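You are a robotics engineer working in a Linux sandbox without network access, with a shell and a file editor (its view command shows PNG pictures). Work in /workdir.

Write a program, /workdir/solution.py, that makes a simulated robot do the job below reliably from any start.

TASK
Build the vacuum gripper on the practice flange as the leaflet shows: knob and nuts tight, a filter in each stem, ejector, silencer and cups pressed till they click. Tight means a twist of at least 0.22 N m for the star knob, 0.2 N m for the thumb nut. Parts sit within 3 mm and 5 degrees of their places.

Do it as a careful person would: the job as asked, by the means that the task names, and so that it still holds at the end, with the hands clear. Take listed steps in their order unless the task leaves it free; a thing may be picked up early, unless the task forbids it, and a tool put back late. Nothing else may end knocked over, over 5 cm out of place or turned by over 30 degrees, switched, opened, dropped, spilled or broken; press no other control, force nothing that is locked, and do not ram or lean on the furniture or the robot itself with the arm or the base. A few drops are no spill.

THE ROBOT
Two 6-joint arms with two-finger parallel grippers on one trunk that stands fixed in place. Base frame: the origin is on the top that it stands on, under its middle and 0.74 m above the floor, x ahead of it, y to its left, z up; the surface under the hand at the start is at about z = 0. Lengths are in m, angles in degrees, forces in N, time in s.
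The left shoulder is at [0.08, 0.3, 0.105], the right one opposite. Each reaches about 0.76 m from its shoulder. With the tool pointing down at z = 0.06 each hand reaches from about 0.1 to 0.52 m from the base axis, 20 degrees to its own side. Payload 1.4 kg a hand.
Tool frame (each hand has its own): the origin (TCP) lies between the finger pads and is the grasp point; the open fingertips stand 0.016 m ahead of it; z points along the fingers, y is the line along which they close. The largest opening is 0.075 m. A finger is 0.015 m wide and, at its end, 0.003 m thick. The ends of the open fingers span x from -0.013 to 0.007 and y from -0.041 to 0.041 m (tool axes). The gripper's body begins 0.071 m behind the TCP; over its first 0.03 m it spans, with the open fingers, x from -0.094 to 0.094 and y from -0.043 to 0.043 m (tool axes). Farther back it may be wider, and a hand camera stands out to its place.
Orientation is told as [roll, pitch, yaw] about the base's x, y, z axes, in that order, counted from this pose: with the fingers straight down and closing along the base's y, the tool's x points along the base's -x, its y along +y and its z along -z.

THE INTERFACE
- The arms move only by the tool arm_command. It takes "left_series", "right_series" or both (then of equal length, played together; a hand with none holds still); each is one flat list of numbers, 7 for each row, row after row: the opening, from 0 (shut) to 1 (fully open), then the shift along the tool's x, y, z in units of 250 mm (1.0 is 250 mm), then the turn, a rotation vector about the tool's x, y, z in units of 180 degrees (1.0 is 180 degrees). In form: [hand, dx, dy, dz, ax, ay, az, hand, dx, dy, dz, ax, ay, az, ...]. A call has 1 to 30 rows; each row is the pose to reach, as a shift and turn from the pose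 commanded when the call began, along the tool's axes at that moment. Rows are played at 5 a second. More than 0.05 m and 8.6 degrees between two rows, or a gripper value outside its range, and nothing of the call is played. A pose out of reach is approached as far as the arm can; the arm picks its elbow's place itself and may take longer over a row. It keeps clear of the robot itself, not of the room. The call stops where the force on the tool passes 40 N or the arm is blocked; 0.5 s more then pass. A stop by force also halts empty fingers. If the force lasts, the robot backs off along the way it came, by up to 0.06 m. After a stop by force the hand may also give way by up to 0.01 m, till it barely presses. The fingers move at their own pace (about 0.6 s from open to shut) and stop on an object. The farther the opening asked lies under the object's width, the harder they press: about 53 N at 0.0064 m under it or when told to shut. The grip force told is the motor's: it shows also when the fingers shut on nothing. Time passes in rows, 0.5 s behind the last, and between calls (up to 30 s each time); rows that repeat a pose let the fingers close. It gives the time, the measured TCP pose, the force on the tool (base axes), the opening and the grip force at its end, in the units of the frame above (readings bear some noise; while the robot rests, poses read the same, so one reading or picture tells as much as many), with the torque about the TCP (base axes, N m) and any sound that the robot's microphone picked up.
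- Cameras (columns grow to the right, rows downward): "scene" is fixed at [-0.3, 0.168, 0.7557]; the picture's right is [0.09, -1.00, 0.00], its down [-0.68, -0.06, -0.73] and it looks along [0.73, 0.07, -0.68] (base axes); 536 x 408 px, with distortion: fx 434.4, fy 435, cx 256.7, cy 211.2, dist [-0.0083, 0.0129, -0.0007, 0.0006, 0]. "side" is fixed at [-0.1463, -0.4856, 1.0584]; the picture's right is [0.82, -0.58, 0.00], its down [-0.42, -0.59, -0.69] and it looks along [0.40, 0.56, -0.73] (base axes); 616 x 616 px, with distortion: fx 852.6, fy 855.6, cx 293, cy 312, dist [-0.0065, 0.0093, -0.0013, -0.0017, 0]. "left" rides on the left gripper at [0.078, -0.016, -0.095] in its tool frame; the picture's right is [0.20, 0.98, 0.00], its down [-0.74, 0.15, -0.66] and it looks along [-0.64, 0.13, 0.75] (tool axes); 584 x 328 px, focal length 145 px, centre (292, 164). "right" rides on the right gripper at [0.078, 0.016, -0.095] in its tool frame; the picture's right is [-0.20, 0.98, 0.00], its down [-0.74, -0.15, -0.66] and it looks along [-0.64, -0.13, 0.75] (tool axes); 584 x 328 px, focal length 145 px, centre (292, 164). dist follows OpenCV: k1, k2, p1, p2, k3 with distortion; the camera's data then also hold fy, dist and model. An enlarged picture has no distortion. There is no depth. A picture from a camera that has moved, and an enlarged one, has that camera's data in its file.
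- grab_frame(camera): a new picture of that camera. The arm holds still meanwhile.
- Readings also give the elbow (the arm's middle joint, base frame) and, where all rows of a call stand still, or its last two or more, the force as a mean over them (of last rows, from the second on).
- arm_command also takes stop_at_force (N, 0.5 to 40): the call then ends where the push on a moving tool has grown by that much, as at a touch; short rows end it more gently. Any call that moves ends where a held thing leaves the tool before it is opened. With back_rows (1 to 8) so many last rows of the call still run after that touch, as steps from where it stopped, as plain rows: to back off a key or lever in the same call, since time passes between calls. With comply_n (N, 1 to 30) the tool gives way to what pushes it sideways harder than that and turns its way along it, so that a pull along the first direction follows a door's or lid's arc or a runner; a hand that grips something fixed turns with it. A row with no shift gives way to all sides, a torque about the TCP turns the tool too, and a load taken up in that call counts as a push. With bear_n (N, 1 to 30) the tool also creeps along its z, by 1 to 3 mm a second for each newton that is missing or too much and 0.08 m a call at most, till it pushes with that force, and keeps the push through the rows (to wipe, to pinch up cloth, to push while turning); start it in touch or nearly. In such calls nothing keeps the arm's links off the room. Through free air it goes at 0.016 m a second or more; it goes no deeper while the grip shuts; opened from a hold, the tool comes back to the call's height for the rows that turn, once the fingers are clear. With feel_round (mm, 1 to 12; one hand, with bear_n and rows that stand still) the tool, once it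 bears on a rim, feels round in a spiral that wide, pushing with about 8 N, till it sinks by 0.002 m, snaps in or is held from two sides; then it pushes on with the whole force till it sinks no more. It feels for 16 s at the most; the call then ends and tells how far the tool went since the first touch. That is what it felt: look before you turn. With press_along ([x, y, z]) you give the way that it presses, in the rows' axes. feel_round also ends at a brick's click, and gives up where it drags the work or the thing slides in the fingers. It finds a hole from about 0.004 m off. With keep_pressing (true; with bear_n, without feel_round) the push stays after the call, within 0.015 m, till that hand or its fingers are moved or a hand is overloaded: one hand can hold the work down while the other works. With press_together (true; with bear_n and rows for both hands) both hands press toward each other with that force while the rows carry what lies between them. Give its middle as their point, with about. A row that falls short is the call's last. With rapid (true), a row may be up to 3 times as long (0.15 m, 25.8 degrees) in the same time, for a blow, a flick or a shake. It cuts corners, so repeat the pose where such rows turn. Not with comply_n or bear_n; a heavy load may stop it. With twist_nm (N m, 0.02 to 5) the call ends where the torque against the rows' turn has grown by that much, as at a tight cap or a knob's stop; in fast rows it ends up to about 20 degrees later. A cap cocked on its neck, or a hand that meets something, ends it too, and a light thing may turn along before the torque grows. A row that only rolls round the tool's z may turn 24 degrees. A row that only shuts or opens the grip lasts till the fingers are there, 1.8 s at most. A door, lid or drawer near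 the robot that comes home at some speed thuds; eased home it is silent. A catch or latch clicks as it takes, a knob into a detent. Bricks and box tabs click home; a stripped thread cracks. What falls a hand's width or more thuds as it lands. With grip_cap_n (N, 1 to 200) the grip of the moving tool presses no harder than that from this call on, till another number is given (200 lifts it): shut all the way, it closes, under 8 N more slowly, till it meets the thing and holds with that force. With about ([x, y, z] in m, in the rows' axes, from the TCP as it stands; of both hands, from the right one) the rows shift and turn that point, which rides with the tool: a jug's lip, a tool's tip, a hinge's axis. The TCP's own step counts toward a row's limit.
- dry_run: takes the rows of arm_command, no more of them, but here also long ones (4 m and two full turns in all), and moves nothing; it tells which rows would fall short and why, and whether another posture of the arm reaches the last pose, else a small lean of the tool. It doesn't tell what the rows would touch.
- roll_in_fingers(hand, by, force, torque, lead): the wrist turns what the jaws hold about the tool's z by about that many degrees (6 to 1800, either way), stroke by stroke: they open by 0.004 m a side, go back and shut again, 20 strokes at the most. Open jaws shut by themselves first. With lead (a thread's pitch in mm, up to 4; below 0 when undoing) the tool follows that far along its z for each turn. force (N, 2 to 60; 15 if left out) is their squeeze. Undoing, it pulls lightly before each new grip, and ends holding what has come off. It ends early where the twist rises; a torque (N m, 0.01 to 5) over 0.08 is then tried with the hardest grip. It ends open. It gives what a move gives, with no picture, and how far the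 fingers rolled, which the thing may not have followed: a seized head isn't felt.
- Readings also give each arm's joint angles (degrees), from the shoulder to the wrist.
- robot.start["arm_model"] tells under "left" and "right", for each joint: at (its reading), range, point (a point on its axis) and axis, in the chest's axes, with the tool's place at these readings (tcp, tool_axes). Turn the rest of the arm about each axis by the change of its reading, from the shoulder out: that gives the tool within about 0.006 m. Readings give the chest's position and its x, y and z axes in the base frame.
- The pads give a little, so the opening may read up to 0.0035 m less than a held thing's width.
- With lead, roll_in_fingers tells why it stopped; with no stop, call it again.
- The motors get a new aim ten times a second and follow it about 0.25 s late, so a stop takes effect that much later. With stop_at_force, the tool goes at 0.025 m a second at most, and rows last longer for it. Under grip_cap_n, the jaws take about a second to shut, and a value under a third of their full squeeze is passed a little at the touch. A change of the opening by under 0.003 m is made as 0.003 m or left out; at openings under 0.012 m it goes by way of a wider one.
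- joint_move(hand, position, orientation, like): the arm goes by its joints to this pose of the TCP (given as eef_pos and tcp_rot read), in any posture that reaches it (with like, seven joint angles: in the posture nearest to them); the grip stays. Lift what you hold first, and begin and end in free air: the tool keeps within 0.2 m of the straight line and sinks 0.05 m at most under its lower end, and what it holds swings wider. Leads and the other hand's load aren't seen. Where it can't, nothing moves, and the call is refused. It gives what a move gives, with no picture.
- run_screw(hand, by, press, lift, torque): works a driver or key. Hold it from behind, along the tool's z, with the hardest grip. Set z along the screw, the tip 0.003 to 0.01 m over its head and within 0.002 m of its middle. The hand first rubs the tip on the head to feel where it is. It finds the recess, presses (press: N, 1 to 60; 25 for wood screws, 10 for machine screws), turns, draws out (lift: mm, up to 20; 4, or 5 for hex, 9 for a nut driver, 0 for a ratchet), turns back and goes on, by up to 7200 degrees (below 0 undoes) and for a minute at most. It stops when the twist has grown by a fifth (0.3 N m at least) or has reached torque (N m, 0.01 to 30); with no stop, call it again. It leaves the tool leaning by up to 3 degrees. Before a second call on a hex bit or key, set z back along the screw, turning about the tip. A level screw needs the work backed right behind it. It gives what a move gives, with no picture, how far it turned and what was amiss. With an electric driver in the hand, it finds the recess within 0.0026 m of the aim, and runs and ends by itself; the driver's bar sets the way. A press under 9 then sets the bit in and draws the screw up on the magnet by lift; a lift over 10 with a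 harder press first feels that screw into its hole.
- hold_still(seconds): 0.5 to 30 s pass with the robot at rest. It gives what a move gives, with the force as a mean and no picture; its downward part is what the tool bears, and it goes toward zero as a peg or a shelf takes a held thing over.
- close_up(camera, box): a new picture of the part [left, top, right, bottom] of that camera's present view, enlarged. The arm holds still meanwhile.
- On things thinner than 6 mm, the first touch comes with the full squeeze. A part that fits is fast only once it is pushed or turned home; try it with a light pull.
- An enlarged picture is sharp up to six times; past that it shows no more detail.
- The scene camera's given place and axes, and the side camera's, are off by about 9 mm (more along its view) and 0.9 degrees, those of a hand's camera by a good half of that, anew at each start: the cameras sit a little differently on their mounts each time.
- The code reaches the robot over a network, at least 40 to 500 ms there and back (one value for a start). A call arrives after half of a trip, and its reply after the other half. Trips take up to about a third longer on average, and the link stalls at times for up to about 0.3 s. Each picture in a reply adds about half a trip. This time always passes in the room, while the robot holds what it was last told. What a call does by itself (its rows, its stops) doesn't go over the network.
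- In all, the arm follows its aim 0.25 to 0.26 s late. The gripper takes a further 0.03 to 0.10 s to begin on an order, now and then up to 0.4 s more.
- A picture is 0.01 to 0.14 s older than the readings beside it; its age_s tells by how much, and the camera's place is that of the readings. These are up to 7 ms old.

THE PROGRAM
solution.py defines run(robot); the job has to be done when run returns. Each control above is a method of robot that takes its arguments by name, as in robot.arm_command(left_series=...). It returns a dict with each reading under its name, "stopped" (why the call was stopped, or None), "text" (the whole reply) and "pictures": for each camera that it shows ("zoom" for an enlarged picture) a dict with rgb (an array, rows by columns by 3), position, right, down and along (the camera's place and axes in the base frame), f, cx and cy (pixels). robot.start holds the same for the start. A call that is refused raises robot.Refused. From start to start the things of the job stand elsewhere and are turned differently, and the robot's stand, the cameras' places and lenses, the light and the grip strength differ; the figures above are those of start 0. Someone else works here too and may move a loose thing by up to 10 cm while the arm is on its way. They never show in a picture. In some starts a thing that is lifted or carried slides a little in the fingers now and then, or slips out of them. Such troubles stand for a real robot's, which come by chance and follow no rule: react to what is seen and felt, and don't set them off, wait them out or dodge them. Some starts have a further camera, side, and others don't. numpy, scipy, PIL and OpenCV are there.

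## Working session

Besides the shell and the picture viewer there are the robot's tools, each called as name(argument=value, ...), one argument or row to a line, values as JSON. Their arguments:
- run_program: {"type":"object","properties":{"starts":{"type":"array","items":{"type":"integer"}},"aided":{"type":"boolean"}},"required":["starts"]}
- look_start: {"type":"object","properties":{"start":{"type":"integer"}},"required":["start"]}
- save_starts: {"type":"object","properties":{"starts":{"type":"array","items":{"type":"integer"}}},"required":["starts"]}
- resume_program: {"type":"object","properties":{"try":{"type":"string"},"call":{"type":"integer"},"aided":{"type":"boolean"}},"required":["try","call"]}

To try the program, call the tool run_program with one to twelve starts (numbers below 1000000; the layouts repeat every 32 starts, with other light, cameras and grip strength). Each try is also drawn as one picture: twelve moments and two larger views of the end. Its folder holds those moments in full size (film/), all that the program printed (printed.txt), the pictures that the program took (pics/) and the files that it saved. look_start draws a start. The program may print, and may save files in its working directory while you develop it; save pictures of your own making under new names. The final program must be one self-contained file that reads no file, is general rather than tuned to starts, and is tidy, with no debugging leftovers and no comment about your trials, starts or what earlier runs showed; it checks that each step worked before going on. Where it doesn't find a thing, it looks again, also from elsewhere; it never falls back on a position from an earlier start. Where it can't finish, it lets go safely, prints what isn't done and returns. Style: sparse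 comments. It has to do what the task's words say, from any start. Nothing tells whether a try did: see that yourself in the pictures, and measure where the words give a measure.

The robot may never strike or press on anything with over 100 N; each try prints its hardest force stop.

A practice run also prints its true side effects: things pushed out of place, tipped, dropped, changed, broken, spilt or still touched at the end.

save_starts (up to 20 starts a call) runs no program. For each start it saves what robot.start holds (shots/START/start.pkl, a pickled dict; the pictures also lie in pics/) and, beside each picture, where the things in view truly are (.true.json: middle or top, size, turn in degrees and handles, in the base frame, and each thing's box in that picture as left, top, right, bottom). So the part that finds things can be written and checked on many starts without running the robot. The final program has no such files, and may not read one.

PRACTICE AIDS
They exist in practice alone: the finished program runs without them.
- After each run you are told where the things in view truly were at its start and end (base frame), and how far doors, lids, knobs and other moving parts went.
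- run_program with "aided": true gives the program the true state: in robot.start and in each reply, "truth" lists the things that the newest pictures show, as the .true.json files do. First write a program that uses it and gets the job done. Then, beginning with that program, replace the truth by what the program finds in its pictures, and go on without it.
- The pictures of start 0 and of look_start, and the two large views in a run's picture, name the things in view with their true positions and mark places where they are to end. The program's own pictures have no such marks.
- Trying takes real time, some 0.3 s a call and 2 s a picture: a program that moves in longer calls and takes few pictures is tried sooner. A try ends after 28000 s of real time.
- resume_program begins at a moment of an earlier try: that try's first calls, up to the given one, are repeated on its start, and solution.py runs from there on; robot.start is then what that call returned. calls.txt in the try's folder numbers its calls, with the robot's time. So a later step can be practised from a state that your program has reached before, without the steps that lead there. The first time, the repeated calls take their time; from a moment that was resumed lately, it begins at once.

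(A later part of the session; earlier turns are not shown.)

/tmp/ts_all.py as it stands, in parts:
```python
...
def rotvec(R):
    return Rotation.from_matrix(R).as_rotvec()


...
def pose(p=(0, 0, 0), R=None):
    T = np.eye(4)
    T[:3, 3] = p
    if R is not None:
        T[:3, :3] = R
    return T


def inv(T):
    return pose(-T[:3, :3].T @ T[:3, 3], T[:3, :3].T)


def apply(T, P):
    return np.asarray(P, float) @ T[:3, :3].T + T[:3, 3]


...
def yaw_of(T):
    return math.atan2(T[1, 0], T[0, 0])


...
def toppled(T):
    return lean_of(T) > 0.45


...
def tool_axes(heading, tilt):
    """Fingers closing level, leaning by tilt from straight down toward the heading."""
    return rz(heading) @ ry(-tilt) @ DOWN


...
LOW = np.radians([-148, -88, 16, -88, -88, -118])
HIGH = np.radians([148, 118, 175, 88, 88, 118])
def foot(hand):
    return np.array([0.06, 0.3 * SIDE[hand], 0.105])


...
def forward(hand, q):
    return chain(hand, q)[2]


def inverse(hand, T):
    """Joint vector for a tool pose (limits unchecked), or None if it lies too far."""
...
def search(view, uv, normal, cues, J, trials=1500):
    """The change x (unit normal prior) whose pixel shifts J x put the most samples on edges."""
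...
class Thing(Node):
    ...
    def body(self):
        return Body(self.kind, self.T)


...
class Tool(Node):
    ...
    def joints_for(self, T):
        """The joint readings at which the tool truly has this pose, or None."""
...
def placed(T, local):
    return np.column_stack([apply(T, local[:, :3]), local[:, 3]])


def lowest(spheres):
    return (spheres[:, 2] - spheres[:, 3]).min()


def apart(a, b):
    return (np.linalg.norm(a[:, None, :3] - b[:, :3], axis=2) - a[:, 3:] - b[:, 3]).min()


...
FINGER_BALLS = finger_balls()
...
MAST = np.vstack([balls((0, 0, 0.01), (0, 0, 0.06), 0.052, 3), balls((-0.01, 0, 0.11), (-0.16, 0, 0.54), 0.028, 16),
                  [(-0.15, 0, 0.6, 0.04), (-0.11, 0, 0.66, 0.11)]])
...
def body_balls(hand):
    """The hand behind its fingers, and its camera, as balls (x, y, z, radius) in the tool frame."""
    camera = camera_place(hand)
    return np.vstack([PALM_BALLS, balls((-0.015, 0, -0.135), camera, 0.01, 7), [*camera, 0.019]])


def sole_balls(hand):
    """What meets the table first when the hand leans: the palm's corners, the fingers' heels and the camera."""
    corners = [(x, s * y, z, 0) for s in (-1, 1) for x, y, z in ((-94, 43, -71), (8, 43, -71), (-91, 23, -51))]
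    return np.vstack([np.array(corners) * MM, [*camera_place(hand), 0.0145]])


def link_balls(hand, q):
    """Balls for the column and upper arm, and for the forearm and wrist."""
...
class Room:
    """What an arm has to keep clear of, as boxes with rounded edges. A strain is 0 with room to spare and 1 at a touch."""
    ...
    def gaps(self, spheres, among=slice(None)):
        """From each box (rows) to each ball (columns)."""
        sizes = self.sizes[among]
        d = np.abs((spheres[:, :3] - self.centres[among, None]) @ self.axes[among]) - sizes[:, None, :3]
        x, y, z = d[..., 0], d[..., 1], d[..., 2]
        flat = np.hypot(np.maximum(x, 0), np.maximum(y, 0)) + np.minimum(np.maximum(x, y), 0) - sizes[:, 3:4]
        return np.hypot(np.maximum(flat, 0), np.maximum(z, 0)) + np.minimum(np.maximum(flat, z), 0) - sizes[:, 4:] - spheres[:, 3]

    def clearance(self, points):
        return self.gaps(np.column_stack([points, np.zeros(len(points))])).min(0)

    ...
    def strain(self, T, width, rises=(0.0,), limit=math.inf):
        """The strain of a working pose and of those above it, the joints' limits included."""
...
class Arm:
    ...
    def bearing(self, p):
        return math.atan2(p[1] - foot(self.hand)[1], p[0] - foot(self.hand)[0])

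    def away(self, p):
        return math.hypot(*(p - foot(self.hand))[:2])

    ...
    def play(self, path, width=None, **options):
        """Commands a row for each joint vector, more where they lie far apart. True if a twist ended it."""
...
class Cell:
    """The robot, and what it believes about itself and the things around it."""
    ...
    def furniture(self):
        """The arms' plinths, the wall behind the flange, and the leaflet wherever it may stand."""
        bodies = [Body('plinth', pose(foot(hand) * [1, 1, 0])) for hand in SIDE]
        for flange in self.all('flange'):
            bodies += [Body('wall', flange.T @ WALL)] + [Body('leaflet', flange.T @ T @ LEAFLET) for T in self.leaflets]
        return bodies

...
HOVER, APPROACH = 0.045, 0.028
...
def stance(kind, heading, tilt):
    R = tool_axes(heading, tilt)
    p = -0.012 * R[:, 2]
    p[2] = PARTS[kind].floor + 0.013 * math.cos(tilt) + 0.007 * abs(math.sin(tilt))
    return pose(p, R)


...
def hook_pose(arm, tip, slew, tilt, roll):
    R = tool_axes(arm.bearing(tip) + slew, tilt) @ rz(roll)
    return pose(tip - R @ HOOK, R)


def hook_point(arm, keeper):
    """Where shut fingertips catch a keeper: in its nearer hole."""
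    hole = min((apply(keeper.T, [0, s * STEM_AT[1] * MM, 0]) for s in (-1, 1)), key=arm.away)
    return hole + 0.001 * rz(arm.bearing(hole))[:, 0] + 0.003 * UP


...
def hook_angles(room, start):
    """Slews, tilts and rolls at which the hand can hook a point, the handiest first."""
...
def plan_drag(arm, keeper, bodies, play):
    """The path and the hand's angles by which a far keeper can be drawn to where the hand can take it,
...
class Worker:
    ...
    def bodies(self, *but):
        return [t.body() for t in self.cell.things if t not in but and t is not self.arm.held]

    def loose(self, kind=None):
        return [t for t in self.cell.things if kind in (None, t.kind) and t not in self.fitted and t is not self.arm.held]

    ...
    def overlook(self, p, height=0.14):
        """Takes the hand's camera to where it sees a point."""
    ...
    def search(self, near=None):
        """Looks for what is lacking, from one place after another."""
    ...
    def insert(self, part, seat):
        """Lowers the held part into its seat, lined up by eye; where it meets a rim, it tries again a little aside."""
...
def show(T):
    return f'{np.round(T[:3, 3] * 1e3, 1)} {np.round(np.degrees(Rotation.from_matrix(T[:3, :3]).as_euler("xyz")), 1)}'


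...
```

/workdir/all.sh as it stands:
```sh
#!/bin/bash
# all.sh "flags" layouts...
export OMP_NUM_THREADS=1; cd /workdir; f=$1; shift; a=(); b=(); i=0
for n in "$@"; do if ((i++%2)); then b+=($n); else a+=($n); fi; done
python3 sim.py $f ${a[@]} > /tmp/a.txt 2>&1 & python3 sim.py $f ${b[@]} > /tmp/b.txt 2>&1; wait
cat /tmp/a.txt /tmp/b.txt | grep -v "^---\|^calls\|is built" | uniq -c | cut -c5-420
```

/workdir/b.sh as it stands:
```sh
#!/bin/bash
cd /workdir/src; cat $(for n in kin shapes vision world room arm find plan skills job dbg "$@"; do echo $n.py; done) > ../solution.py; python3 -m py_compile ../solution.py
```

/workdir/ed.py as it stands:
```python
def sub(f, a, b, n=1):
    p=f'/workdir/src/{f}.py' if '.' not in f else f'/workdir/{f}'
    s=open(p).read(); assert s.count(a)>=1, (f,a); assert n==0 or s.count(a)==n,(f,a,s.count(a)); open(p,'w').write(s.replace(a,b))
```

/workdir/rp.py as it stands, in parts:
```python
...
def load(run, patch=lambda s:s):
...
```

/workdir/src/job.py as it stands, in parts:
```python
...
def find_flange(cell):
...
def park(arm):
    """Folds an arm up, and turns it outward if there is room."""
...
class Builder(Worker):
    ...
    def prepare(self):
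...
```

```bash
cd /workdir; sleep 45; cat /tmp/all1.txt
```

```text
  1 0: sim 1241s pics 181 aside 3 drags 2 troubles 0 BAD [] ['[457] touch finger nut -0.5  None', '[463] touch finger nut -0.5  None', '[467] touch finger nut -0.5  None', '[471] touch finger nut -0.5  None', '[475] touch finger nut -0.5  None', '[481] touch finger nut -0.5  None', '[487] touch finger nut -0.5  None', '[491] touch finger nut -0.5  None']
  1 2: sim 1225s pics 188 aside 3 drags 2 troubles 0 BAD [] []
  1 4: sim 1261s pics 191 aside 4 drags 1 troubles 0 BAD [] ['[462] touch finger nut -0.4  None', '[474] touch finger nut -0.4  None', '[478] touch finger nut -0.6  None', '[482] touch finger nut -0.6  None', '[486] touch finger nut -0.6  None', '[492] touch finger nut -0.6  None', '[498] touch finger nut -0.6  None', '[502] touch finger nut -0.6  None']
  1 Giving up: a place cannot be overlooked. Not fitted: frame, knob, stem, stem, stem, stem, keeper, keeper, nut, nut, silencer, ejector, filter, filter, filter, filter, cup, cup, cup, cup.
  1 6: sim 8s pics 0 aside 0 drags 0 troubles 0 BAD ['frame', 'knob', 'stem', 'stem', 'stem', 'stem', 'keeper', 'keeper', 'nut', 'nut', 'silencer', 'ejector', 'filter', 'filter', 'filter', 'filter', 'cup', 'cup', 'cup', 'cup'] []
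  1 8: sim 1251s pics 191 aside 4 drags 2 troubles 0 BAD [] []
  1 10: sim 1198s pics 176 aside 2 drags 2 troubles 0 BAD [] ['[426] touch finger nut -0.5  None', '[438] touch finger nut -0.4  None', '[446] touch finger nut -0.6  None', '[450] touch finger nut -0.6  None', '[456] touch finger nut -0.6  None', '[462] touch finger nut -0.6  None', '[466] touch finger nut -0.6  None']
  1 12: sim 1280s pics 193 aside 4 drags 2 troubles 0 BAD [] ['[111] touch load flange -0.9 held frame']
  1 14: sim 1390s pics 193 aside 2 drags 2 troubles 0 BAD [] ['[51] touch body table']
  1 16: sim 1218s pics 177 aside 2 drags 2 troubles 0 BAD [] []
  1 18: sim 1247s pics 185 aside 3 drags 2 troubles 0 BAD [] ['[452] touch finger nut -0.4  None', '[464] touch finger nut -0.4  None', '[468] touch finger nut -0.6  None', '[472] touch finger nut -0.6  None', '[476] touch finger nut -0.6  None', '[482] touch finger nut -0.6  None', '[488] touch finger nut -0.6  None', '[492] touch finger nut -0.6  None']
  1 20: sim 1210s pics 181 aside 2 drags 2 troubles 0 BAD [] []
  8 cup: no cup can be brought to its place
  1 Giving up: the cup could not be fitted. Not fitted: cup.
  1 22: sim 1193s pics 169 aside 1 drags 2 troubles 8 BAD ['cup'] ['[418] touch finger nut -0.5  None', '[430] touch finger nut -0.4  None', '[434] touch finger nut -0.6  None', '[438] touch finger nut -0.6  None', '[442] touch finger nut -0.6  None', '[448] touch finger nut -0.6  None', '[454] touch finger nut -0.6  None', '[458] touch finger nut -0.6  None']
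  1 24: sim 1254s pics 188 aside 2 drags 2 troubles 0 BAD [] ['[711] touch finger cup -1.0 held cup', '[712] touch finger cup -0.9 held cup']
  1 26: sim 1320s pics 201 aside 5 drags 2 troubles 0 BAD [] []
  1 28: sim 1199s pics 179 aside 3 drags 2 troubles 0 BAD [] []
  1 30: sim 1276s pics 187 aside 3 drags 2 troubles 0 BAD [] ['[463] touch finger nut -0.6  None', '[475] touch finger nut -0.5  None', '[479] touch finger nut -0.6  None', '[483] touch finger nut -0.6  None', '[487] touch finger nut -0.6  None', '[493] touch finger nut -0.6  None', '[499] touch finger nut -0.6  None', '[503] touch finger nut -0.6  None']
  1 1: sim 1271s pics 191 aside 5 drags 2 troubles 0 BAD [] []
  1 3: sim 1127s pics 170 aside 0 drags 0 troubles 0 BAD [] ['[378] touch finger nut -0.3  None', '[382] touch finger nut -0.3  None']
  8 nut: no nut can be brought to its place
  1 Giving up: the nut could not be fitted. Not fitted: nut, silencer, ejector, filter, filter, filter, filter, cup, cup, cup, cup.
  1 5: sim 611s pics 81 aside 0 drags 0 troubles 8 BAD ['nut', 'silencer', 'ejector', 'filter', 'filter', 'filter', 'filter', 'cup', 'cup', 'cup', 'cup'] []
  8 nut: no nut can be brought to its place
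  1 Giving up: the nut could not be fitted. Not fitted: nut, silencer, ejector, filter, filter, filter, filter, cup, cup, cup, cup.
  1 7: sim 785s pics 105 aside 3 drags 2 troubles 8 BAD ['nut', 'silencer', 'ejector', 'filter', 'filter', 'filter', 'filter', 'cup', 'cup', 'cup', 'cup'] []
  1 9: sim 1237s pics 184 aside 3 drags 2 troubles 0 BAD [] []
  1 11: sim 1146s pics 172 aside 2 drags 0 troubles 0 BAD [] []
  1 13: sim 1229s pics 185 aside 3 drags 2 troubles 0 BAD [] ['[449] touch finger nut -0.5  None', '[455] touch finger nut -0.5  None', '[459] touch finger nut -0.5  None', '[463] touch finger nut -0.5  None', '[467] touch finger nut -0.5  None', '[473] touch finger nut -0.5  None', '[479] touch finger nut -0.5  None', '[483] touch finger nut -0.5  None']
  1 15: sim 1256s pics 187 aside 4 drags 2 troubles 0 BAD [] []
  1 17: sim 1162s pics 174 aside 2 drags 1 troubles 0 BAD [] []
  1 19: sim 1219s pics 184 aside 4 drags 1 troubles 0 BAD [] []
  1 21: sim 1161s pics 176 aside 2 drags 1 troubles 0 BAD [] ['[408] touch finger nut -0.4  None', '[420] touch finger nut -0.6  None', '[424] touch finger nut -0.6  None', '[428] touch finger nut -0.6  None', '[432] touch finger nut -0.6  None', '[438] touch finger nut -0.6  None', '[444] touch finger nut -0.6  None', '[448] touch finger nut -0.6  None']
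  1 23: sim 1255s pics 190 aside 4 drags 2 troubles 0 BAD [] []
  1 25: sim 1239s pics 180 aside 3 drags 2 troubles 0 BAD [] []
  8 keeper: no keeper can be brought to its place
  1 Giving up: the keeper could not be fitted. Not fitted: keeper, nut, nut, silencer, ejector, filter, filter, filter, filter, cup, cup, cup, cup.
  1 27: sim 485s pics 75 aside 2 drags 1 troubles 8 BAD ['keeper', 'nut', 'nut', 'silencer', 'ejector', 'filter', 'filter', 'filter', 'filter', 'cup', 'cup', 'cup', 'cup'] []
  8 nut: no nut can be brought to its place
  1 Giving up: the nut could not be fitted. Not fitted: nut, silencer, ejector, filter, filter, filter, filter, cup, cup, cup, cup.
  1 29: sim 776s pics 104 aside 3 drags 2 troubles 8 BAD ['nut', 'silencer', 'ejector', 'filter', 'filter', 'filter', 'filter', 'cup', 'cup', 'cup', 'cup'] []
  1 31: sim 1178s pics 176 aside 2 drags 1 troubles 0 BAD [] []
```

```bash
cd /workdir; cat > src/m.py <<'E'


def main(robot):
    cell = Cell(robot); arm = cell.arms[0]; park(cell.arms[1])
    arm.play([np.radians([-20, 0, 110, 40, 0, 0])] * 3, 0.04)
    rng = np.random.default_rng(1); out = []
    while len(out) < 600:
        mast = len(out) % 3 == 2
        tilt, slew = np.radians([rng.uniform(-40, 30), rng.uniform(-90, 90)])
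        if mast:
            a = np.radians(rng.uniform(10, 90)); ps = [np.array([r * math.cos(a), r * math.sin(a), 0.025]) for r in np.arange(0.19, 0.05, -0.006)]
        else:
            a = np.radians(rng.uniform(-100, 20)); ps = [foot('left') * [1, 1, 0] + [r * math.cos(a), r * math.sin(a), 0.012] for r in np.arange(0.22, 0.06, -0.006)]
        qs = []
        for p in ps:
            q = inverse('left', pose(p, tool_axes(arm.bearing(p) + slew, tilt)))
            if q is None or (q < LOW).any() or (q > HIGH).any(): break
            qs.append(q)
        if len(qs) < 5: continue
        qs = [arm.aim + (qs[0] - arm.aim) * s for s in (0.25, 0.5, 0.75)] + qs
        series = []
        for q in qs:
            D = inv(arm.command) @ forward('left', q)
            series += [arm.grip, *(D[:3, 3] / 0.25), *(rotvec(D[:3, :3]) / math.pi)]
        try: r = robot.robot.dry_run(left_series=[float(v) for v in series])
        except robot.Refused as e: print(e); continue
        out.append((qs, r['text']))
    pickle.dump(out, open('map.pkl', 'wb')); print(out[0][1][:600])
E
./b.sh m; cat > /tmp/n1.py <<'E'
import sys; sys.path.insert(0,'/workdir'); from sim import *
for n in range(32):
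    S=Sim(n,True); h='right' if n==6 else 'left'
    print(n,[(o.kind,(1e3*(o.p-foot(h))[:2]).round().tolist()) for o in S.objs if np.hypot(*(o.p-foot(h))[:2])<0.17],[(o.kind,(1e3*o.p[:2]).round().tolist()) for o in S.objs if np.hypot(*o.p[:2])<0.16])
E
python3 /tmp/n1.py
```

```text
0 [('knob', [154.0, -36.0]), ('nut', [111.0, -74.0])] [('nut', [138.0, 71.0])]
1 [('nut', [110.0, -42.0])] []
2 [('nut', [147.0, -54.0])] [('cup', [104.0, -10.0])]
3 [] [('nut', [112.0, -43.0])]
4 [('nut', [68.0, -124.0])] [('cup', [129.0, 0.0])]
5 [] [('nut', [139.0, -25.0])]
6 [('knob', [110.0, -24.0]), ('nut', [52.0, -155.0])] []
7 [('nut', [44.0, -117.0])] []
8 [] [('nut', [130.0, 63.0])]
9 [('nut', [115.0, -53.0])] [('cup', [148.0, 59.0])]
10 [('nut', [85.0, -130.0])] []
11 [('nut', [148.0, -65.0])] [('cup', [149.0, -13.0])]
12 [('nut', [80.0, -111.0])] [('cup', [58.0, 72.0])]
13 [('nut', [128.0, -57.0]), ('nut', [103.0, -92.0])] []
14 [('nut', [76.0, -50.0])] []
15 [] [('cup', [155.0, -9.0]), ('nut', [143.0, 70.0])]
16 [('knob', [154.0, -10.0]), ('nut', [121.0, -100.0])] [('cup', [72.0, 61.0])]
17 [('nut', [142.0, -68.0])] [('cup', [150.0, -50.0])]
18 [('nut', [105.0, -98.0])] [('cup', [110.0, 35.0])]
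19 [('nut', [92.0, -76.0])] [('nut', [137.0, 60.0])]
20 [('nut', [111.0, -95.0])] [('cup', [110.0, -1.0]), ('nut', [107.0, 99.0])]
21 [] []
22 [] [('cup', [85.0, 21.0])]
23 [] [('cup', [147.0, 15.0])]
24 [] []
25 [('nut', [35.0, -136.0])] [('cup', [76.0, 60.0])]
26 [('nut', [90.0, -90.0])] []
27 [] []
28 [('nut', [133.0, -74.0])] [('cup', [146.0, 36.0])]
29 [('nut', [47.0, -114.0])] []
30 [('nut', [140.0, -8.0])] []
31 [] [('cup', [97.0, 4.0])]
```

run_program(
  starts=[0],
)

```text
start 0: the program ran to its end; ended at 85 s after 603 calls; force stops 0; side effects: none; picture: runs/050_start0/film.png
truly, at the start (base frame, m): gripper frame middle [0.612, 0.511, 0.02], turned -167.0 degrees; cup stem middle [0.458, 0.109, 0.029], turned -120.0 degrees; filter middle [0.414, 0.134, 0.016], turned -120.0 degrees; cup stem middle [0.434, 0.067, 0.029], turned -120.0 degrees; filter middle [0.39, 0.092, 0.016], turned -120.0 degrees; cup stem middle [0.41, 0.026, 0.029], turned -120.0 degrees; filter middle [0.367, 0.05, 0.016], turned -120.0 degrees; cup stem middle [0.386, -0.016, 0.029], turned -120.0 degrees; filter middle [0.343, 0.009, 0.016], turned -120.0 degrees; keeper plate middle [0.754, 0.437, 0.016], turned -47.0 degrees; keeper plate middle [0.803, 0.384, 0.016], turned -47.0 degrees; star knob middle [0.214, 0.264, 0.008], turned -124.0 degrees; suction cup middle [0.334, 0.231, 0.018], turned -146.0 degrees; suction cup middle [0.301, 0.128, 0.018], turned -155.0 degrees; suction cup middle [0.226, 0.064, 0.018], turned -155.0 degrees; suction cup middle [0.169, -0.046, 0.018], turned -143.0 degrees
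truly, at the end (base frame, m): gripper frame middle [0.612, 0.511, 0.02], turned -167.0 degrees; cup stem middle [0.458, 0.109, 0.029], turned -120.0 degrees; filter middle [0.414, 0.134, 0.016], turned -120.0 degrees; cup stem middle [0.434, 0.067, 0.029], turned -120.0 degrees; filter middle [0.39, 0.092, 0.016], turned -120.0 degrees; cup stem middle [0.41, 0.026, 0.029], turned -120.0 degrees; filter middle [0.367, 0.05, 0.016], turned -120.0 degrees; cup stem middle [0.386, -0.016, 0.029], turned -120.0 degrees; filter middle [0.343, 0.009, 0.016], turned -120.0 degrees; keeper plate middle [0.754, 0.437, 0.016], turned -47.0 degrees; keeper plate middle [0.803, 0.384, 0.016], turned -47.0 degrees; star knob middle [0.214, 0.264, 0.008], turned -124.0 degrees; suction cup middle [0.334, 0.231, 0.018], turned -146.0 degrees; suction cup middle [0.301, 0.128, 0.018], turned -155.0 degrees; suction cup middle [0.226, 0.064, 0.018], turned -155.0 degrees; suction cup middle [0.169, -0.046, 0.018], turned -143.0 degrees
left hand would fall short: row 16, 17, 18, 19, 20, 21, 22, 23, 24, 25, 26, 27, 28, 29, 30 (row 16: the arm would meet the robot's body; short by 0.005 m and 0.0 degrees; no clear posture reaches the last pose from here)
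calls 3 real 279 cpu 4
```

```bash
cd /workdir; cat > /tmp/map4.py <<'E'
import sys,glob,re; sys.argv=['ts.py','048_start10','none']
exec(open('/workdir/ts.py').read())
def hand(q,w):
    f=FINGER_BALLS+[0,w/2,0,0]; T=forward('left',q); return placed(T,np.vstack([f,f*[1,-1,1,1]])),placed(T,body_balls('left')),T
bad,good=[],[]
for rn,w in (('049',0.075),('050',0.04)):
  for qs,t in pickle.load(open(f'/workdir/runs/{rn}_start0/map.pkl','rb')):
    m=re.search(r"row (\d+): the arm would meet",t); first=re.search(r"row (\d+)",t)
    last=int(first[1])-2 if first else len(qs)-1
    if last<3: continue
    fb,hb,T=hand(qs[last],w)
    if lowest(hb)>0 and T[2,3]>0.005: good.append((qs[last],fb,hb,T))
    if m and first[1]==m[1]:
        fb,hb,T=hand(qs[last+1],w)
        if lowest(hb)>0 and T[2,3]>5e-3: bad.append((qs[last+1],fb,hb,T,rn))
pickle.dump((bad,good),open('/tmp/bg.pkl','wb')); print(len(bad),len(good))
rows=[]
for q,fb,hb,T,rn in bad:
    if rn!='050': continue
    up=link_balls('left',q)[0]; fo=link_balls('left',q)[1]
    rows.append([*(T[:2,3]*1e3),*((T[:2,3]-foot('left')[:2])*1e3),math.degrees(q[1:4].sum()),math.degrees(q[5]),*[1e3*apart(a,b) for a in (fb,hb) for b in (up[:2],up[2:],MAST)],1e3*apart(fo,MAST)])
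R=np.array(rows); np.set_printoptions(precision=0,threshold=100000)
print('x y dx dy pitch roll | f-heel f-up f-mast h-heel h-up h-mast fore-mast')
M=R[:,1]<120; print(R[M][np.argsort(-R[M][:,[8,11,12]].min(1))][::4]); print(R[~M][np.argsort(R[~M][:,3])][::6])
E
python3 /tmp/map4.py
```

```text
714 760
x y dx dy pitch roll | f-heel f-up f-mast h-heel h-up h-mast fore-mast
[[ 133.  118.   73. -182.  158.  -15.   62.  112.   63.   -7.   19.   67.  131.]
 [  66.   37.    6. -263.  213.   27.  131.  170.    0.  161.  125.   19.   95.]
 [  61.   55.    1. -245.  188.   45.  113.  160.   -1.  119.  152.    5.   78.]
 [  65.   27.    5. -273.  189.   53.  137.  181.   -2.  140.  172.   -4.   88.]
 [  66.   22.    6. -278.  198.   39.  146.  186.   -5.  159.  159.   10.   92.]
 [  58.  102.   -2. -198.  214.   12.   71.  131.    1.  113.   80.   -6.   41.]
 [  49.   66.  -11. -234.  161.   44.   86.  133.   -7.   72.  108.    2.    1.]
 [ 101.  108.   41. -192.  205.   -9.   74.  133.    1.   86.   61.   -7.   40.]
 [ 144.   94.   84. -206.  215.  -26.   96.  148.   10.  119.   86.   -7.    6.]
 [  93.   62.   33. -238.  196.   -8.  120.  180.   -6.  101.   88.   -8.   44.]
 [  45.   68.  -15. -232.  194.   41.  101.  152.   -8.  111.  140.   -3.   69.]
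 [  68.   46.    8. -254.  157.   32.  108.  155.   -8.   65.  106.   -1.   18.]
 [  98.   66.   38. -234.  210.   -8.  114.  172.   -3.  127.   81.   -9.   39.]
 [  85.   23.   25. -277.  177.   -9.  160.  208.   -9.   91.  111.   -4.   44.]
 [  82.   33.   22. -267.  161.  -17.  133.  180.   -9.   51.   87.    3.   56.]
 [  66.   22.    6. -278.  176.   63.  133.  179.  -10.  133.  170.   -6.   45.]
 [ 102.  107.   42. -193.  208.  -10.   75.  134.   -1.   94.   64.  -10.   32.]
 [ 162.   34.  102. -266.  175.   76.  140.  182.   87.  137.  172.  -10.  101.]
 [  77.   27.   17. -273.  157.   23.  133.  179.  -11.   69.  111.   -6.   33.]
 [ 107.   50.   47. -250.  197.  -19.  129.  182.   -7.  118.  100.  -11.   39.]
 [ 150.  112.   90. -188.  211.  -33.   83.  137.   23.   89.   91.   -5.  -12.]
 [ 142.   40.   82. -260.  176.   74.  129.  172.   72.  127.  162.  -12.  103.]
 [  65.   49.    5. -251.  162.   49.  100.  148.  -12.   91.  131.   -8.    3.]
 [  72.   39.   12. -261.  165.    0.  141.  187.  -13.   54.   86.   -2.   42.]
 [  94.   48.   34. -252.  176.  -23.  128.  175.  -14.   74.   95.   -6.   47.]
 [  61.   20.    1. -280.  186.   67.  136.  183.   -2.  137.  172.  -15.   91.]
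 [  63.  100.    3. -200.  175.  -47.   64.  108.  -16.   55.   71.   -4.   12.]
 [ 101.   91.   41. -209.  185.  -51.   78.  123.  -15.   83.  106.  -18.   -2.]
 [  91.  101.   31. -199.  188.  -17.   79.  136.  -20.   61.   57.  -20.   34.]
 [  98.  103.   38. -197.  189.  -48.   68.  114.  -17.   75.   95.  -25.  -25.]]
[[ 154.  121.   94. -179.  202.  -45.   66.  120.   40.   69.  101.   -5.  -21.]
 [ 102.  131.   42. -169.  189.  -47.   42.   88.    5.   51.   77.   -4.  -15.]
 [  49.  146.  -11. -154.  175.   62.   11.   61.   58.   17.   47.   55.   49.]
 [ 136.  153.   76. -147.  214.  -27.   44.   95.   42.   55.   60.    5.  -29.]
 [ 115.  156.   55. -144.  164.  -57.    8.   57.   86.    9.   29.   97.  167.]
 [  51.  158.   -9. -142.  205.    6.   23.   82.    2.   62.   34.  -12.    5.]
 [ 102.  164.   42. -136.  177.  -80.    5.   49.   59.   14.   34.   64.  109.]
 [  87.  167.   27. -133.  173.   45.    5.   50.   93.   13.   34.   89.  105.]
 [ 118.  171.   58. -129.  169.   65.    5.   46.  107.    5.   27.   99.  101.]
 [ 192.  172.  132. -128.  158.   34.   69.   91.  156.   -1.   52.  128.  171.]
 [ 168.  174.  108. -126.  170.    9.   66.   96.  147.    1.   10.  142.  177.]
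 [ 105.  178.   45. -122.  184.   53.    4.   44.  126.   18.   31.   99.  178.]
 [  68.  182.    8. -118.  182.   20.   -1.   52.   64.   18.    9.   60.   81.]
 [ 137.  188.   77. -112.  195.   -9.   30.   78.  100.   36.    9.   92.  122.]
 [ 131.  191.   71. -109.  204.  -34.    4.   57.   71.   13.   37.   34.  -11.]
 [ 239.  193.  179. -107.  153.   19.  109.  118.  205.   10.   48.  168.  211.]
 [ 141.  198.   81. -102.  167.  -58.    3.   35.  123.    9.   16.  131.  203.]
 [ 136.  202.   76.  -98.  175.  -51.    3.   37.  101.   11.   21.  103.  149.]
 [  95.  206.   35.  -94.  197.   10.    0.   42.  109.   26.    1.  102.  119.]
 [ 114.  209.   54.  -91.  210.   -8.   -2.   45.   83.   30.   -0.   70.   66.]
 [ 214.  212.  154.  -88.  157.   30.   81.   87.  202.   -2.   40.  155.  208.]
 [ 121.  213.   61.  -87.  208.   -1.    6.   52.  122.   40.    1.  115.  133.]
 [ 144.  217.   84.  -83.  171.   70.    7.   22.  161.    3.    4.  114.  152.]
 [  99.  221.   39.  -79.  195.   25.   -7.   20.  153.   21.   18.  151.  197.]
 [ 105.  224.   45.  -76.  187.   20.   -2.   25.  153.   18.   -1.  148.  181.]
 [ 146.  228.   86.  -72.  189.   11.   31.   55.  179.   23.   -2.  175.  215.]
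 [ 103.  230.   43.  -70.  193.   30.   -8.   10.  171.   19.    3.  155.  222.]
 [  93.  232.   33.  -68.  206.   20.  -11.    8.  166.   21.   17.  166.  217.]
 [ 167.  237.  107.  -63.  197.  -18.   35.   61.  162.   46.    7.  154.  178.]
 [ 139.  239.   79.  -61.  177.   26.   27.   28.  186.    5.    6.  166.  222.]
 [ 118.  242.   58.  -58.  217.    2.   -5.   27.  167.   35.   -5.  160.  181.]
 [ 204.  245.  144.  -55.  181.  -15.   73.   89.  223.   49.    2.  218.  246.]
 [ 145.  247.   85.  -53.  189.  -39.   -2.   20.  126.    7.   11.  115.  123.]
 [ 224.  249.  164.  -51.  165.  -30.   78.   86.  239.   39.   13.  234.  251.]
 [ 154.  250.   94.  -50.  179.   73.   18.   15.  232.   25.    2.  145.  245.]
 [ 148.  252.   88.  -48.  184.   53.   21.   12.  231.   33.    0.  159.  222.]
 [ 151.  259.   91.  -41.  216.  -17.   16.   32.  151.   26.    3.  138.  136.]
 [ 152.  261.   92.  -39.  190.  -43.   -1.   16.  140.    5.    7.  128.  131.]
 [ 147.  265.   87.  -35.  192.  -38.   -3.   14.  141.    4.    6.  129.  132.]
 [ 155.  268.   95.  -32.  180.   44.   36.   17.  243.   30.    4.  164.  224.]
 [ 169.  273.  109.  -27.  179.   89.   25.   17.  241.   23.    3.  139.  217.]
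 [ 206.  275.  146.  -25.  184.    1.   90.   96.  257.   46.    4.  234.  253.]
 [ 146.  281.   86.  -19.  187.   34.   32.   13.  252.   36.    3.  187.  209.]
 [ 128.  285.   68.  -15.  194.   19.   23.    5.  241.   30.    1.  198.  223.]
 [ 129.  288.   69.  -12.  215.    6.   23.   11.  239.   54.   -7.  235.  291.]
 [ 220.  292.  160.   -8.  176.  -23.   91.   86.  271.   45.    6.  265.  244.]
 [ 148.  294.   88.   -6.  201.   10.   41.   29.  255.   48.   -0.  228.  260.]
 [ 202.  297.  142.   -3.  178.   11.   85.   79.  277.   34.    2.  225.  235.]
 [ 166.  299.  106.   -1.  179.  -86.   35.   14.  211.   29.    0.  214.  208.]
 [ 256.  302.  196.    2.  153.   -8.  118.  112.  294.   38.   15.  261.  218.]
 [ 148.  306.   88.    6.  213.  -25.    9.   14.  183.    9.    5.  167.  153.]
 [ 177.  313.  117.   13.  187.   10.   58.   61.  287.   43.   -3.  234.  236.]
 [ 243.  316.  183.   16.  168.  -21.  117.  104.  303.   40.   17.  290.  231.]
 [ 164.  320.  104.   20.  178.   83.   24.   14.  273.   33.    0.  219.  195.]
 [ 170.  323.  110.   23.  200.  -25.   55.   44.  262.   57.   11.  255.  260.]
 [ 157.  325.   97.   25.  179.   44.   19.   17.  297.   25.    3.  219.  165.]
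 [ 156.  328.   96.   28.  181.  -50.   34.   14.  236.   22.    1.  231.  232.]
 [ 167.  333.  107.   33.  199.  -24.   52.   45.  276.   52.    8.  270.  261.]
 [ 172.  337.  112.   37.  165.  -47.   42.   27.  282.  -28.   -2.  276.  145.]
 [ 201.  344.  141.   44.  162.   20.   57.   67.  311.   17.    7.  226.  186.]
 [ 245.  365.  185.   65.  153.  -17.  109.  107.  338.   12.   17.  295.  178.]]
```

```bash
cd /workdir; cat > /tmp/e3.py <<'E'
import sys; sys.path.insert(0,'/workdir')
from ed import sub
sub('room', """        return 1 - min(1.0, (gaps / margin).min(), level, coarse[:, 1:].min() / 0.035, (apart(hand, upper) - 0.018) / 0.022)
""", """        own = min(apart(hand[len(tips):], upper) - 0.017, apart(hand[:len(tips)], upper[2:]) - 0.01) / 0.022
        return 1 - min(1.0, (gaps / margin).min(), level, coarse[:, 1:].min() / 0.035, own)
""")
sub('plan', "45, -6, -14])", "45, -6, -14, -22, -29])")
E
python3 /tmp/e3.py; ./b.sh; ./all.sh mock 5 6 7 22 29 14 | cut -c1-250
```

```text
  8 nut: no nut can be brought to its place
  1 Giving up: the nut could not be fitted. Not fitted: nut, silencer, ejector, filter, filter, filter, filter, cup, cup, cup, cup.
  1 5: sim 611s pics 81 aside 0 drags 0 troubles 8 BAD ['nut', 'silencer', 'ejector', 'filter', 'filter', 'filter', 'filter', 'cup', 'cup', 'cup', 'cup'] []
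  1 7: sim 1277s pics 191 aside 4 drags 2 troubles 0 BAD [] []
  1 29: sim 1266s pics 187 aside 4 drags 2 troubles 0 BAD [] []
  1 6: sim 1123s pics 169 aside 1 drags 0 troubles 0 BAD [] []
  8 cup: no cup can be brought to its place
  1 Giving up: the cup could not be fitted. Not fitted: cup.
  1 22: sim 1193s pics 169 aside 1 drags 2 troubles 8 BAD ['cup'] ['[418] touch finger nut -0.5  None', '[430] touch finger nut -0.4  None', '[434] touch finger nut -0.6  None', '[438] touch finger nut -0.6  None', '[442] touch finger nut -0.6  None'
  1 14: sim 1245s pics 186 aside 3 drags 2 troubles 0 BAD [] ['[51] touch body table']
```

```bash
cd /workdir; cat > src/z.py <<'E'


def main(robot):
    cell = Cell(robot); b = Builder(cell, find_flange(cell)); b.prepare(); arm = b.arm
    cup = min(b.loose('cup'), key=lambda t: np.linalg.norm(t.p)); print(cup.p)
    room = Room(arm, [cup.body()])
    for tilt in (16, 3, -6, -14, -22, -29, -35):
        out = []
        for slew in range(-105, 121, 15):
            T = cup.T @ stance('cup', arm.bearing(cup.p) - yaw_of(cup.T) + math.radians(slew), math.radians(tilt)); q = arm.tool.joints_for(T)
            out.append('%5.2f' % room.strain(T, 0.058, (0, HOVER / 2, HOVER)))
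        print('%3d' % tilt, *out)
    for tilt, slew in ((-22, 60), (-22, 75), (-22, 90), (-29, 90), (-14, 90)):
        T = cup.T @ stance('cup', arm.bearing(cup.p) - yaw_of(cup.T) + math.radians(slew), math.radians(tilt)); q = arm.tool.joints_for(T)
        f = FINGER_BALLS + [0, 0.029, 0, 0]; f = placed(T, np.vstack([f, f * [1, -1, 1, 1]]))
        print(tilt, slew, np.degrees(q), 1e3 * np.array([apart(f, MAST), apart(placed(T, room.body), MAST), apart(link_balls('left', q)[1], MAST), lowest(placed(T, room.sole))]))
E
X=z python3 sim.py mock 22 2>&1 | cut -c1-200 | head -20; python3 - <<'E'
import cv2
a=cv2.imread('/workdir/shots/22/pics/000_side.png')[440:616,0:200]; b=cv2.imread('/workdir/shots/22/pics/000_scene.png')[300:408,290:413]
cv2.imwrite('/workdir/v/a.png',cv2.hconcat([cv2.resize(a,(500,440),interpolation=cv2.INTER_CUBIC),cv2.resize(b,(500,440),interpolation=cv2.INTER_CUBIC)]))
E
```

```text
--- 22
[0.09 0.02 0.  ]
 16  4.73  3.43  3.14  4.57  5.00  4.88  4.17  3.84  4.17  4.38  3.92  2.94  2.98  3.94  2.92   inf
  3  7.35  5.67  5.29  7.19  7.25  6.05  4.83  4.22  4.07  3.49  2.49  1.83  2.99  3.43  2.47  1.47
 -6  8.63  6.51  6.06  8.32  8.30  6.53  5.14  4.27  3.72  2.70  1.60  1.59  2.22  2.28  1.72  0.86
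-14  9.35  6.71  6.23  9.00  8.96  6.85  5.20  4.28  3.28  2.10  1.40  1.03  1.31  1.24  0.85  0.25
-22  9.15  6.48  6.04  8.74  8.84  6.93  5.33  4.16  2.78  1.85  1.36  0.61  0.35  0.21  0.07  0.07
-29  8.99  6.64  6.19  8.67  8.70   inf   inf   inf   inf   inf  1.32  0.56  0.07  0.07  0.07  0.07
-35  9.37  6.71  6.23  9.01   inf   inf   inf   inf   inf   inf   inf  0.79  0.07  0.07  0.07  0.07
-22 60 [-69.29  26.49 101.82  67.79 -15.2   42.25] [ 15.62  24.48 116.22  40.87]
-22 75 [-66.23  21.29 109.18  62.15 -18.17  54.33] [ 22.94  23.7  122.15  40.87]
-22 90 [-63.87  15.24 117.21  55.79 -20.47  67.5 ] [ 30.79  26.25 125.29  40.87]
-29 90 [-60.84  19.23 115.6   57.89 -26.28  62.98] [ 31.27  42.06 134.94  28.25]
-14 90 [-67.84  11.43 118.67  54.07 -13.37  72.48] [ 30.34   7.75 113.32  54.78]
calls 9 real 0 cpu 1
22: sim 10s pics 4 aside 0 drags 0 troubles 0 BAD ['frame', 'knob', 'stem', 'stem', 'stem', 'stem', 'keeper', 'keeper', 'nut', 'nut', 'silencer', 'ejector', 'filter', 'filter', 'filter', 'filter', 'cu
```

View /workdir/v/a.png

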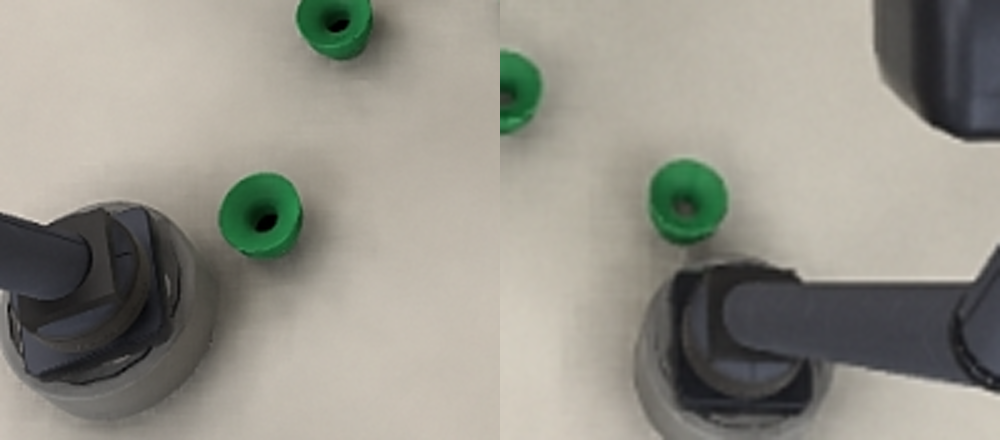

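```bash
cd /workdir; cat > /tmp/e4.py <<'E'
import sys; sys.path.insert(0,'/workdir')
from ed import sub
sub('room', """        self.body, self.sole = body_balls(arm.hand), sole_balls(arm.hand)
""", """        self.body, self.sole, self.things = body_balls(arm.hand), sole_balls(arm.hand), slice(len(solids))
""")
sub('room', """    def clearance(self, points):
        return self.gaps(np.column_stack([points, np.zeros(len(points))])).min(0)
""", """    def clearance(self, points, among=slice(None)):
        return self.gaps(np.column_stack([points, np.zeros(len(points))]), among).min(0)
""")
sub('plan', """    return Room(arm, bodies).clearance(lift).min() > (-0.002 if toppled(part.T) else 0.003)
""", """    room = Room(arm, bodies)
    return room.clearance(lift, room.things).min() > (-0.002 if toppled(part.T) else 0.003)
""")
sub('job', """        self.overlook(apply(self.fitted[0].T, [0, -0.12, 0]))
""", """        with contextlib.suppress(Trouble):
            self.overlook(apply(self.fitted[0].T, [0, -0.12, 0]))
""")
E
python3 /tmp/e4.py; ./b.sh; cat > src/z.py <<'E'


def main(robot):
    cell = Cell(robot); b = Builder(cell, find_flange(cell)); b.prepare(); arm = b.arm
    ks = sorted(b.loose('keeper'), key=lambda t: arm.away(t.p)); k = ks[1]
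    room = Room(arm, b.bodies(*ks, *b.loose('frame'))); start = hook_point(arm, k); print(start, arm.away(start), show(k.T), show(cell.leaflets[0]))
    names = [x.kind for x in b.bodies(*ks, *b.loose('frame')) + cell.furniture() for s in x.shape.solids] + ['robot'] * 200
    for slew, roll in itertools.product([0, -8, 8, -16, 16, -24, 24], [-60, 60, -78, 78, -92, 92, -105, 105]):
        out = []
        for tilt in range(56, 75, 2):
            T = hook_pose(arm, start, *np.radians([slew, tilt, roll])); q = arm.tool.joints_for(T)
            if q is None or len(out) > 3: continue
            G = room.gaps(placed(T, room.body)); i, j = np.unravel_index(G.argmin(), G.shape)
            out.append('t%d %.2f(e%.0f l%.0f %s%d %.0f)' % (tilt, room.strain(T, 0), np.degrees(q[2]), lowest(placed(T, room.sole)) * 1e3, names[i][:4], j, G.min() * 1e3))
        print(slew, roll, *out)
    print(np.degrees(hook_angles(room, start))); print(plan_drag(arm, k, b.bodies(*ks, *b.loose('frame')), 0))
E
(python3 sim.py mock 22 | cut -c1-150 > /tmp/22.txt &) ; X=z python3 sim.py mock 27 2>&1 | cut -c1-200; sleep 30; cat /tmp/22.txt
```

```text
--- 27
[0.8  0.26 0.01] 0.7430580093497341 [834. 302.  12.] [  0.   0. -41.] [ 68. 240.   0.] [ 0.  0. -4.]
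0 -60 t62 inf(e22 l18 leaf27 -38) t64 3.20(e32 l15 leaf27 -40) t66 3.28(e38 l12 leaf27 -41) t68 3.36(e43 l9 leaf27 -42)
0 60 t62 inf(e22 l5 leaf12 -55) t64 6.60(e32 l1 leaf12 -55) t66 6.77(e38 l-3 leaf12 -55) t68 6.95(e43 l-7 leaf12 -56)
0 -78 t60 inf(e27 l19 leaf27 -36) t62 3.05(e34 l16 leaf27 -37) t64 3.09(e40 l12 leaf27 -38) t66 3.13(e44 l9 leaf27 -38)
0 78 t60 inf(e27 l19 leaf12 -59) t62 8.04(e34 l16 leaf12 -60) t64 8.15(e40 l12 leaf12 -60) t66 8.25(e44 l9 leaf12 -61)
0 -92 t58 inf(e29 l20 leaf27 -33) t60 2.80(e36 l16 leaf27 -32) t62 2.81(e41 l13 leaf27 -33) t64 2.81(e44 l10 leaf27 -33)
0 92 t58 inf(e29 l20 leaf12 -57) t60 8.77(e36 l16 leaf12 -58) t62 8.82(e41 l13 leaf12 -59) t64 8.87(e44 l10 leaf12 -60)
0 -105 t56 inf(e31 l6 leaf27 -28) t58 2.50(e37 l3 leaf27 -27) t60 2.47(e42 l-1 leaf27 -26) t62 2.45(e45 l-5 leaf27 -26)
0 105 t56 inf(e31 l6 leaf15 -56) t58 8.49(e37 l3 leaf15 -56) t60 8.57(e42 l-1 leaf15 -56) t62 8.64(e45 l-5 leaf15 -56)
-8 -60 t66 inf(e25 l12 leaf27 -26) t68 2.51(e33 l9 leaf27 -27) t70 2.59(e38 l6 leaf27 -29) t72 2.68(e42 l2 leaf27 -30)
-8 60 t62 6.82(e32 l5 leaf12 -41) t64 6.84(e38 l1 leaf12 -41) t66 6.78(e43 l-3 leaf12 -41) t68 6.72(e47 l-7 leaf12 -42)
-8 -78 t64 inf(e26 l12 leaf27 -23) t66 2.30(e33 l9 leaf27 -23) t68 2.34(e38 l6 leaf27 -24) t70 2.39(e41 l3 leaf27 -25)
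-8 78 t58 inf(e27 l22 leaf12 -43) t60 7.70(e35 l19 leaf12 -44) t62 7.71(e41 l16 leaf12 -45) t64 7.73(e45 l12 leaf12 -46)
-8 -92 t62 inf(e27 l13 leaf27 -19) t64 2.04(e34 l10 leaf27 -19) t66 2.05(e38 l6 leaf27 -19) t68 2.06(e42 l3 leaf27 -19)
-8 92 t56 inf(e30 l23 leaf12 -40) t58 7.78(e37 l20 leaf12 -42) t60 7.86(e42 l16 leaf12 -43) t62 7.94(e46 l13 leaf12 -44)
-8 -105 t60 inf(e30 l-1 leaf27 -14) t62 1.75(e35 l-5 leaf27 -14) t64 1.72(e40 l-8 leaf27 -13) t66 1.70(e43 l-12 leaf27 -13)
-8 105 t56 7.74(e38 l6 leaf15 -42) t58 7.79(e43 l3 leaf15 -42) t60 7.85(e47 l-1 leaf15 -42) t62 7.91(e50 l-5 leaf15 -42)
8 -60 t62 3.99(e32 l18 leaf27 -54) t64 4.07(e38 l15 leaf27 -55) t66 4.15(e43 l12 leaf27 -57) t68 4.23(e47 l9 leaf27 -58)
8 60 t66 inf(e25 l-3 leaf12 -69) t68 6.40(e33 l-7 leaf12 -70) t70 6.59(e38 l-12 leaf12 -70) t72 6.76(e42 l-16 leaf12 -71)
8 -78 t58 inf(e27 l22 leaf27 -50) t60 3.83(e35 l19 leaf27 -51) t62 3.87(e41 l16 leaf27 -52) t64 3.92(e45 l12 leaf27 -53)
8 78 t64 inf(e26 l12 leaf12 -75) t66 7.73(e33 l9 leaf12 -76) t68 7.83(e38 l6 leaf12 -77) t70 7.93(e41 l3 leaf12 -79)
8 -92 t56 inf(e30 l23 leaf27 -46) t58 3.55(e37 l20 leaf27 -46) t60 3.56(e42 l16 leaf27 -46) t62 3.57(e46 l13 leaf27 -46)
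8 92 t62 inf(e27 l13 leaf12 -72) t64 8.45(e34 l10 leaf13 -72) t66 8.50(e38 l6 leaf13 -73) t68 8.53(e42 l3 leaf13 -74)
8 -105 t56 3.19(e38 l6 leaf27 -39) t58 3.17(e43 l3 leaf27 -39) t60 3.16(e47 l-1 leaf27 -39) t62 3.15(e50 l-5 leaf27 -39)
8 105 t60 inf(e30 l-1 leaf15 -70) t62 8.46(e35 l-5 leaf13 -71) t64 8.25(e40 l-8 leaf14 -71) t66 8.31(e43 l-12 leaf14 -72)
-16 -60 t72 inf(e24 l2 leaf27 -15) t74 inf(e31 l-1 leaf27 -17)
-16 60 t60 inf(e23 l9 leaf12 -28) t62 5.56(e33 l5 leaf12 -28) t64 5.47(e39 l1 leaf12 -28) t66 5.38(e44 l-3 leaf12 -28)
-16 -78 t72 inf(e28 l-1 leaf27 -11) t74 1.68(e32 l-4 leaf27 -12)
-16 78 t58 inf(e30 l22 leaf12 -29) t60 6.17(e37 l19 leaf12 -30) t62 6.17(e42 l16 leaf12 -30) t64 6.18(e46 l12 leaf12 -31)
-16 -92 t70 inf(e28 l-0 leaf27 -5) t72 1.32(e32 l-3 leaf27 -6) t74 1.37(e35 l-7 leaf27 -6)
-16 92 t56 6.18(e32 l23 leaf15 -27) t58 6.18(e39 l20 leaf12 -27) t60 6.25(e43 l16 leaf12 -28) t62 6.34(e47 l13 leaf12 -30)
-16 -105 t66 inf(e24 l-12 leaf27 -0) t68 inf(e30 l-15 leaf27 0) t70 2.06(e33 l-19 leaf27 1) t72 2.25(e36 l-22 leaf3 0)
-16 105 t56 6.17(e39 l6 leaf15 -29) t58 6.21(e44 l3 leaf15 -29) t60 6.26(e48 l-1 leaf15 -28) t62 6.32(e51 l-5 leaf15 -28)
16 -60 t60 inf(e23 l22 leaf27 -68) t62 4.86(e33 l18 leaf27 -69) t64 4.94(e39 l15 leaf27 -71) t66 5.02(e44 l12 leaf27 -72)
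16 60 t72 inf(e24 l-16 leaf12 -77) t74 inf(e31 l-20 leaf12 -78)
16 -78 t58 inf(e30 l22 leaf27 -65) t60 4.64(e37 l19 leaf27 -65) t62 4.69(e42 l16 leaf27 -66) t64 4.74(e46 l12 leaf27 -67)
16 78 t72 inf(e28 l-1 leaf12 -84) t74 7.38(e32 l-4 leaf12 -85)
16 -92 t56 4.26(e32 l23 leaf27 -59) t58 4.28(e39 l20 leaf27 -59) t60 4.30(e43 l16 leaf27 -59) t62 4.33(e47 l13 leaf27 -60)
16 92 t70 inf(e28 l-0 leaf13 -81) t72 7.93(e32 l-3 leaf13 -82) t74 7.95(e35 l-7 leaf13 -82)
16 -105 t56 3.83(e39 l6 leaf27 -51) t58 3.83(e44 l3 leaf27 -51) t60 3.83(e48 l-1 leaf27 -51) t62 3.84(e51 l-5 leaf27 -51)
16 105 t66 inf(e24 l-12 leaf14 -80) t68 inf(e30 l-15 leaf19 -80) t70 8.28(e33 l-19 leaf19 -82) t72 8.04(e36 l-22 leaf19 -83)
-24 -60
-24 60 t62 inf(e28 l5 leaf12 -14) t64 4.08(e35 l1 leaf12 -14) t66 3.99(e41 l-3 leaf12 -14) t68 3.90(e45 l-7 leaf12 -14)
-24 -78
-24 78 t58 inf(e25 l22 leaf12 -15) t60 4.65(e34 l19 leaf12 -16) t62 4.64(e39 l16 leaf12 -16) t64 4.64(e44 l12 leaf12 -17)
-24 -92
-24 92 t56 inf(e28 l23 leaf15 -15) t58 4.65(e35 l20 leaf15 -14) t60 4.68(e41 l16 leaf12 -14) t62 4.76(e45 l13 leaf12 -16)
-24 -105
-24 105 t56 inf(e35 l6 leaf15 -16) t58 inf(e41 l3 leaf15 -15) t60 inf(e45 l-1 leaf15 -15) t62 inf(e48 l-5 leaf15 -15)
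24 -60 t62 inf(e28 l18 leaf27 -85) t64 5.80(e35 l15 leaf27 -86) t66 5.89(e41 l12 leaf27 -88) t68 5.97(e45 l9 leaf27 -90)
24 60
24 -78 t58 inf(e25 l22 leaf27 -78) t60 5.42(e34 l19 leaf27 -80) t62 5.48(e39 l16 leaf27 -81) t64 5.54(e44 l12 leaf27 -82)
24 78
24 -92 t56 inf(e28 l23 leaf27 -65) t58 4.77(e35 l20 leaf27 -68) t60 4.90(e41 l16 leaf27 -70) t62 5.02(e45 l13 leaf27 -72)
24 92
24 -105 t56 inf(e35 l6 leaf27 -55) t58 inf(e41 l3 leaf27 -58) t60 inf(e45 l-1 leaf27 -60) t62 inf(e48 l-5 leaf27 -63)
24 105
[]
None
calls 12 real 1 cpu 2
27: sim 13s pics 6 aside 0 drags 0 troubles 0 BAD ['frame', 'knob', 'stem', 'stem', 'stem', 'stem', 'keeper', 'keeper', 'nut', 'nut', 'silencer', 'ejector', 'filter', 'filter', 'filter', 'filter', 'cu
--- 22
The gripper is built.
calls 698 real 23 cpu 24
22: sim 1202s pics 176 aside 1 drags 2 troubles 0 BAD [] ['[418] touch finger nut -0.5  None', '[430] touch finger nut -0.4  None', '[434] touch finge
```

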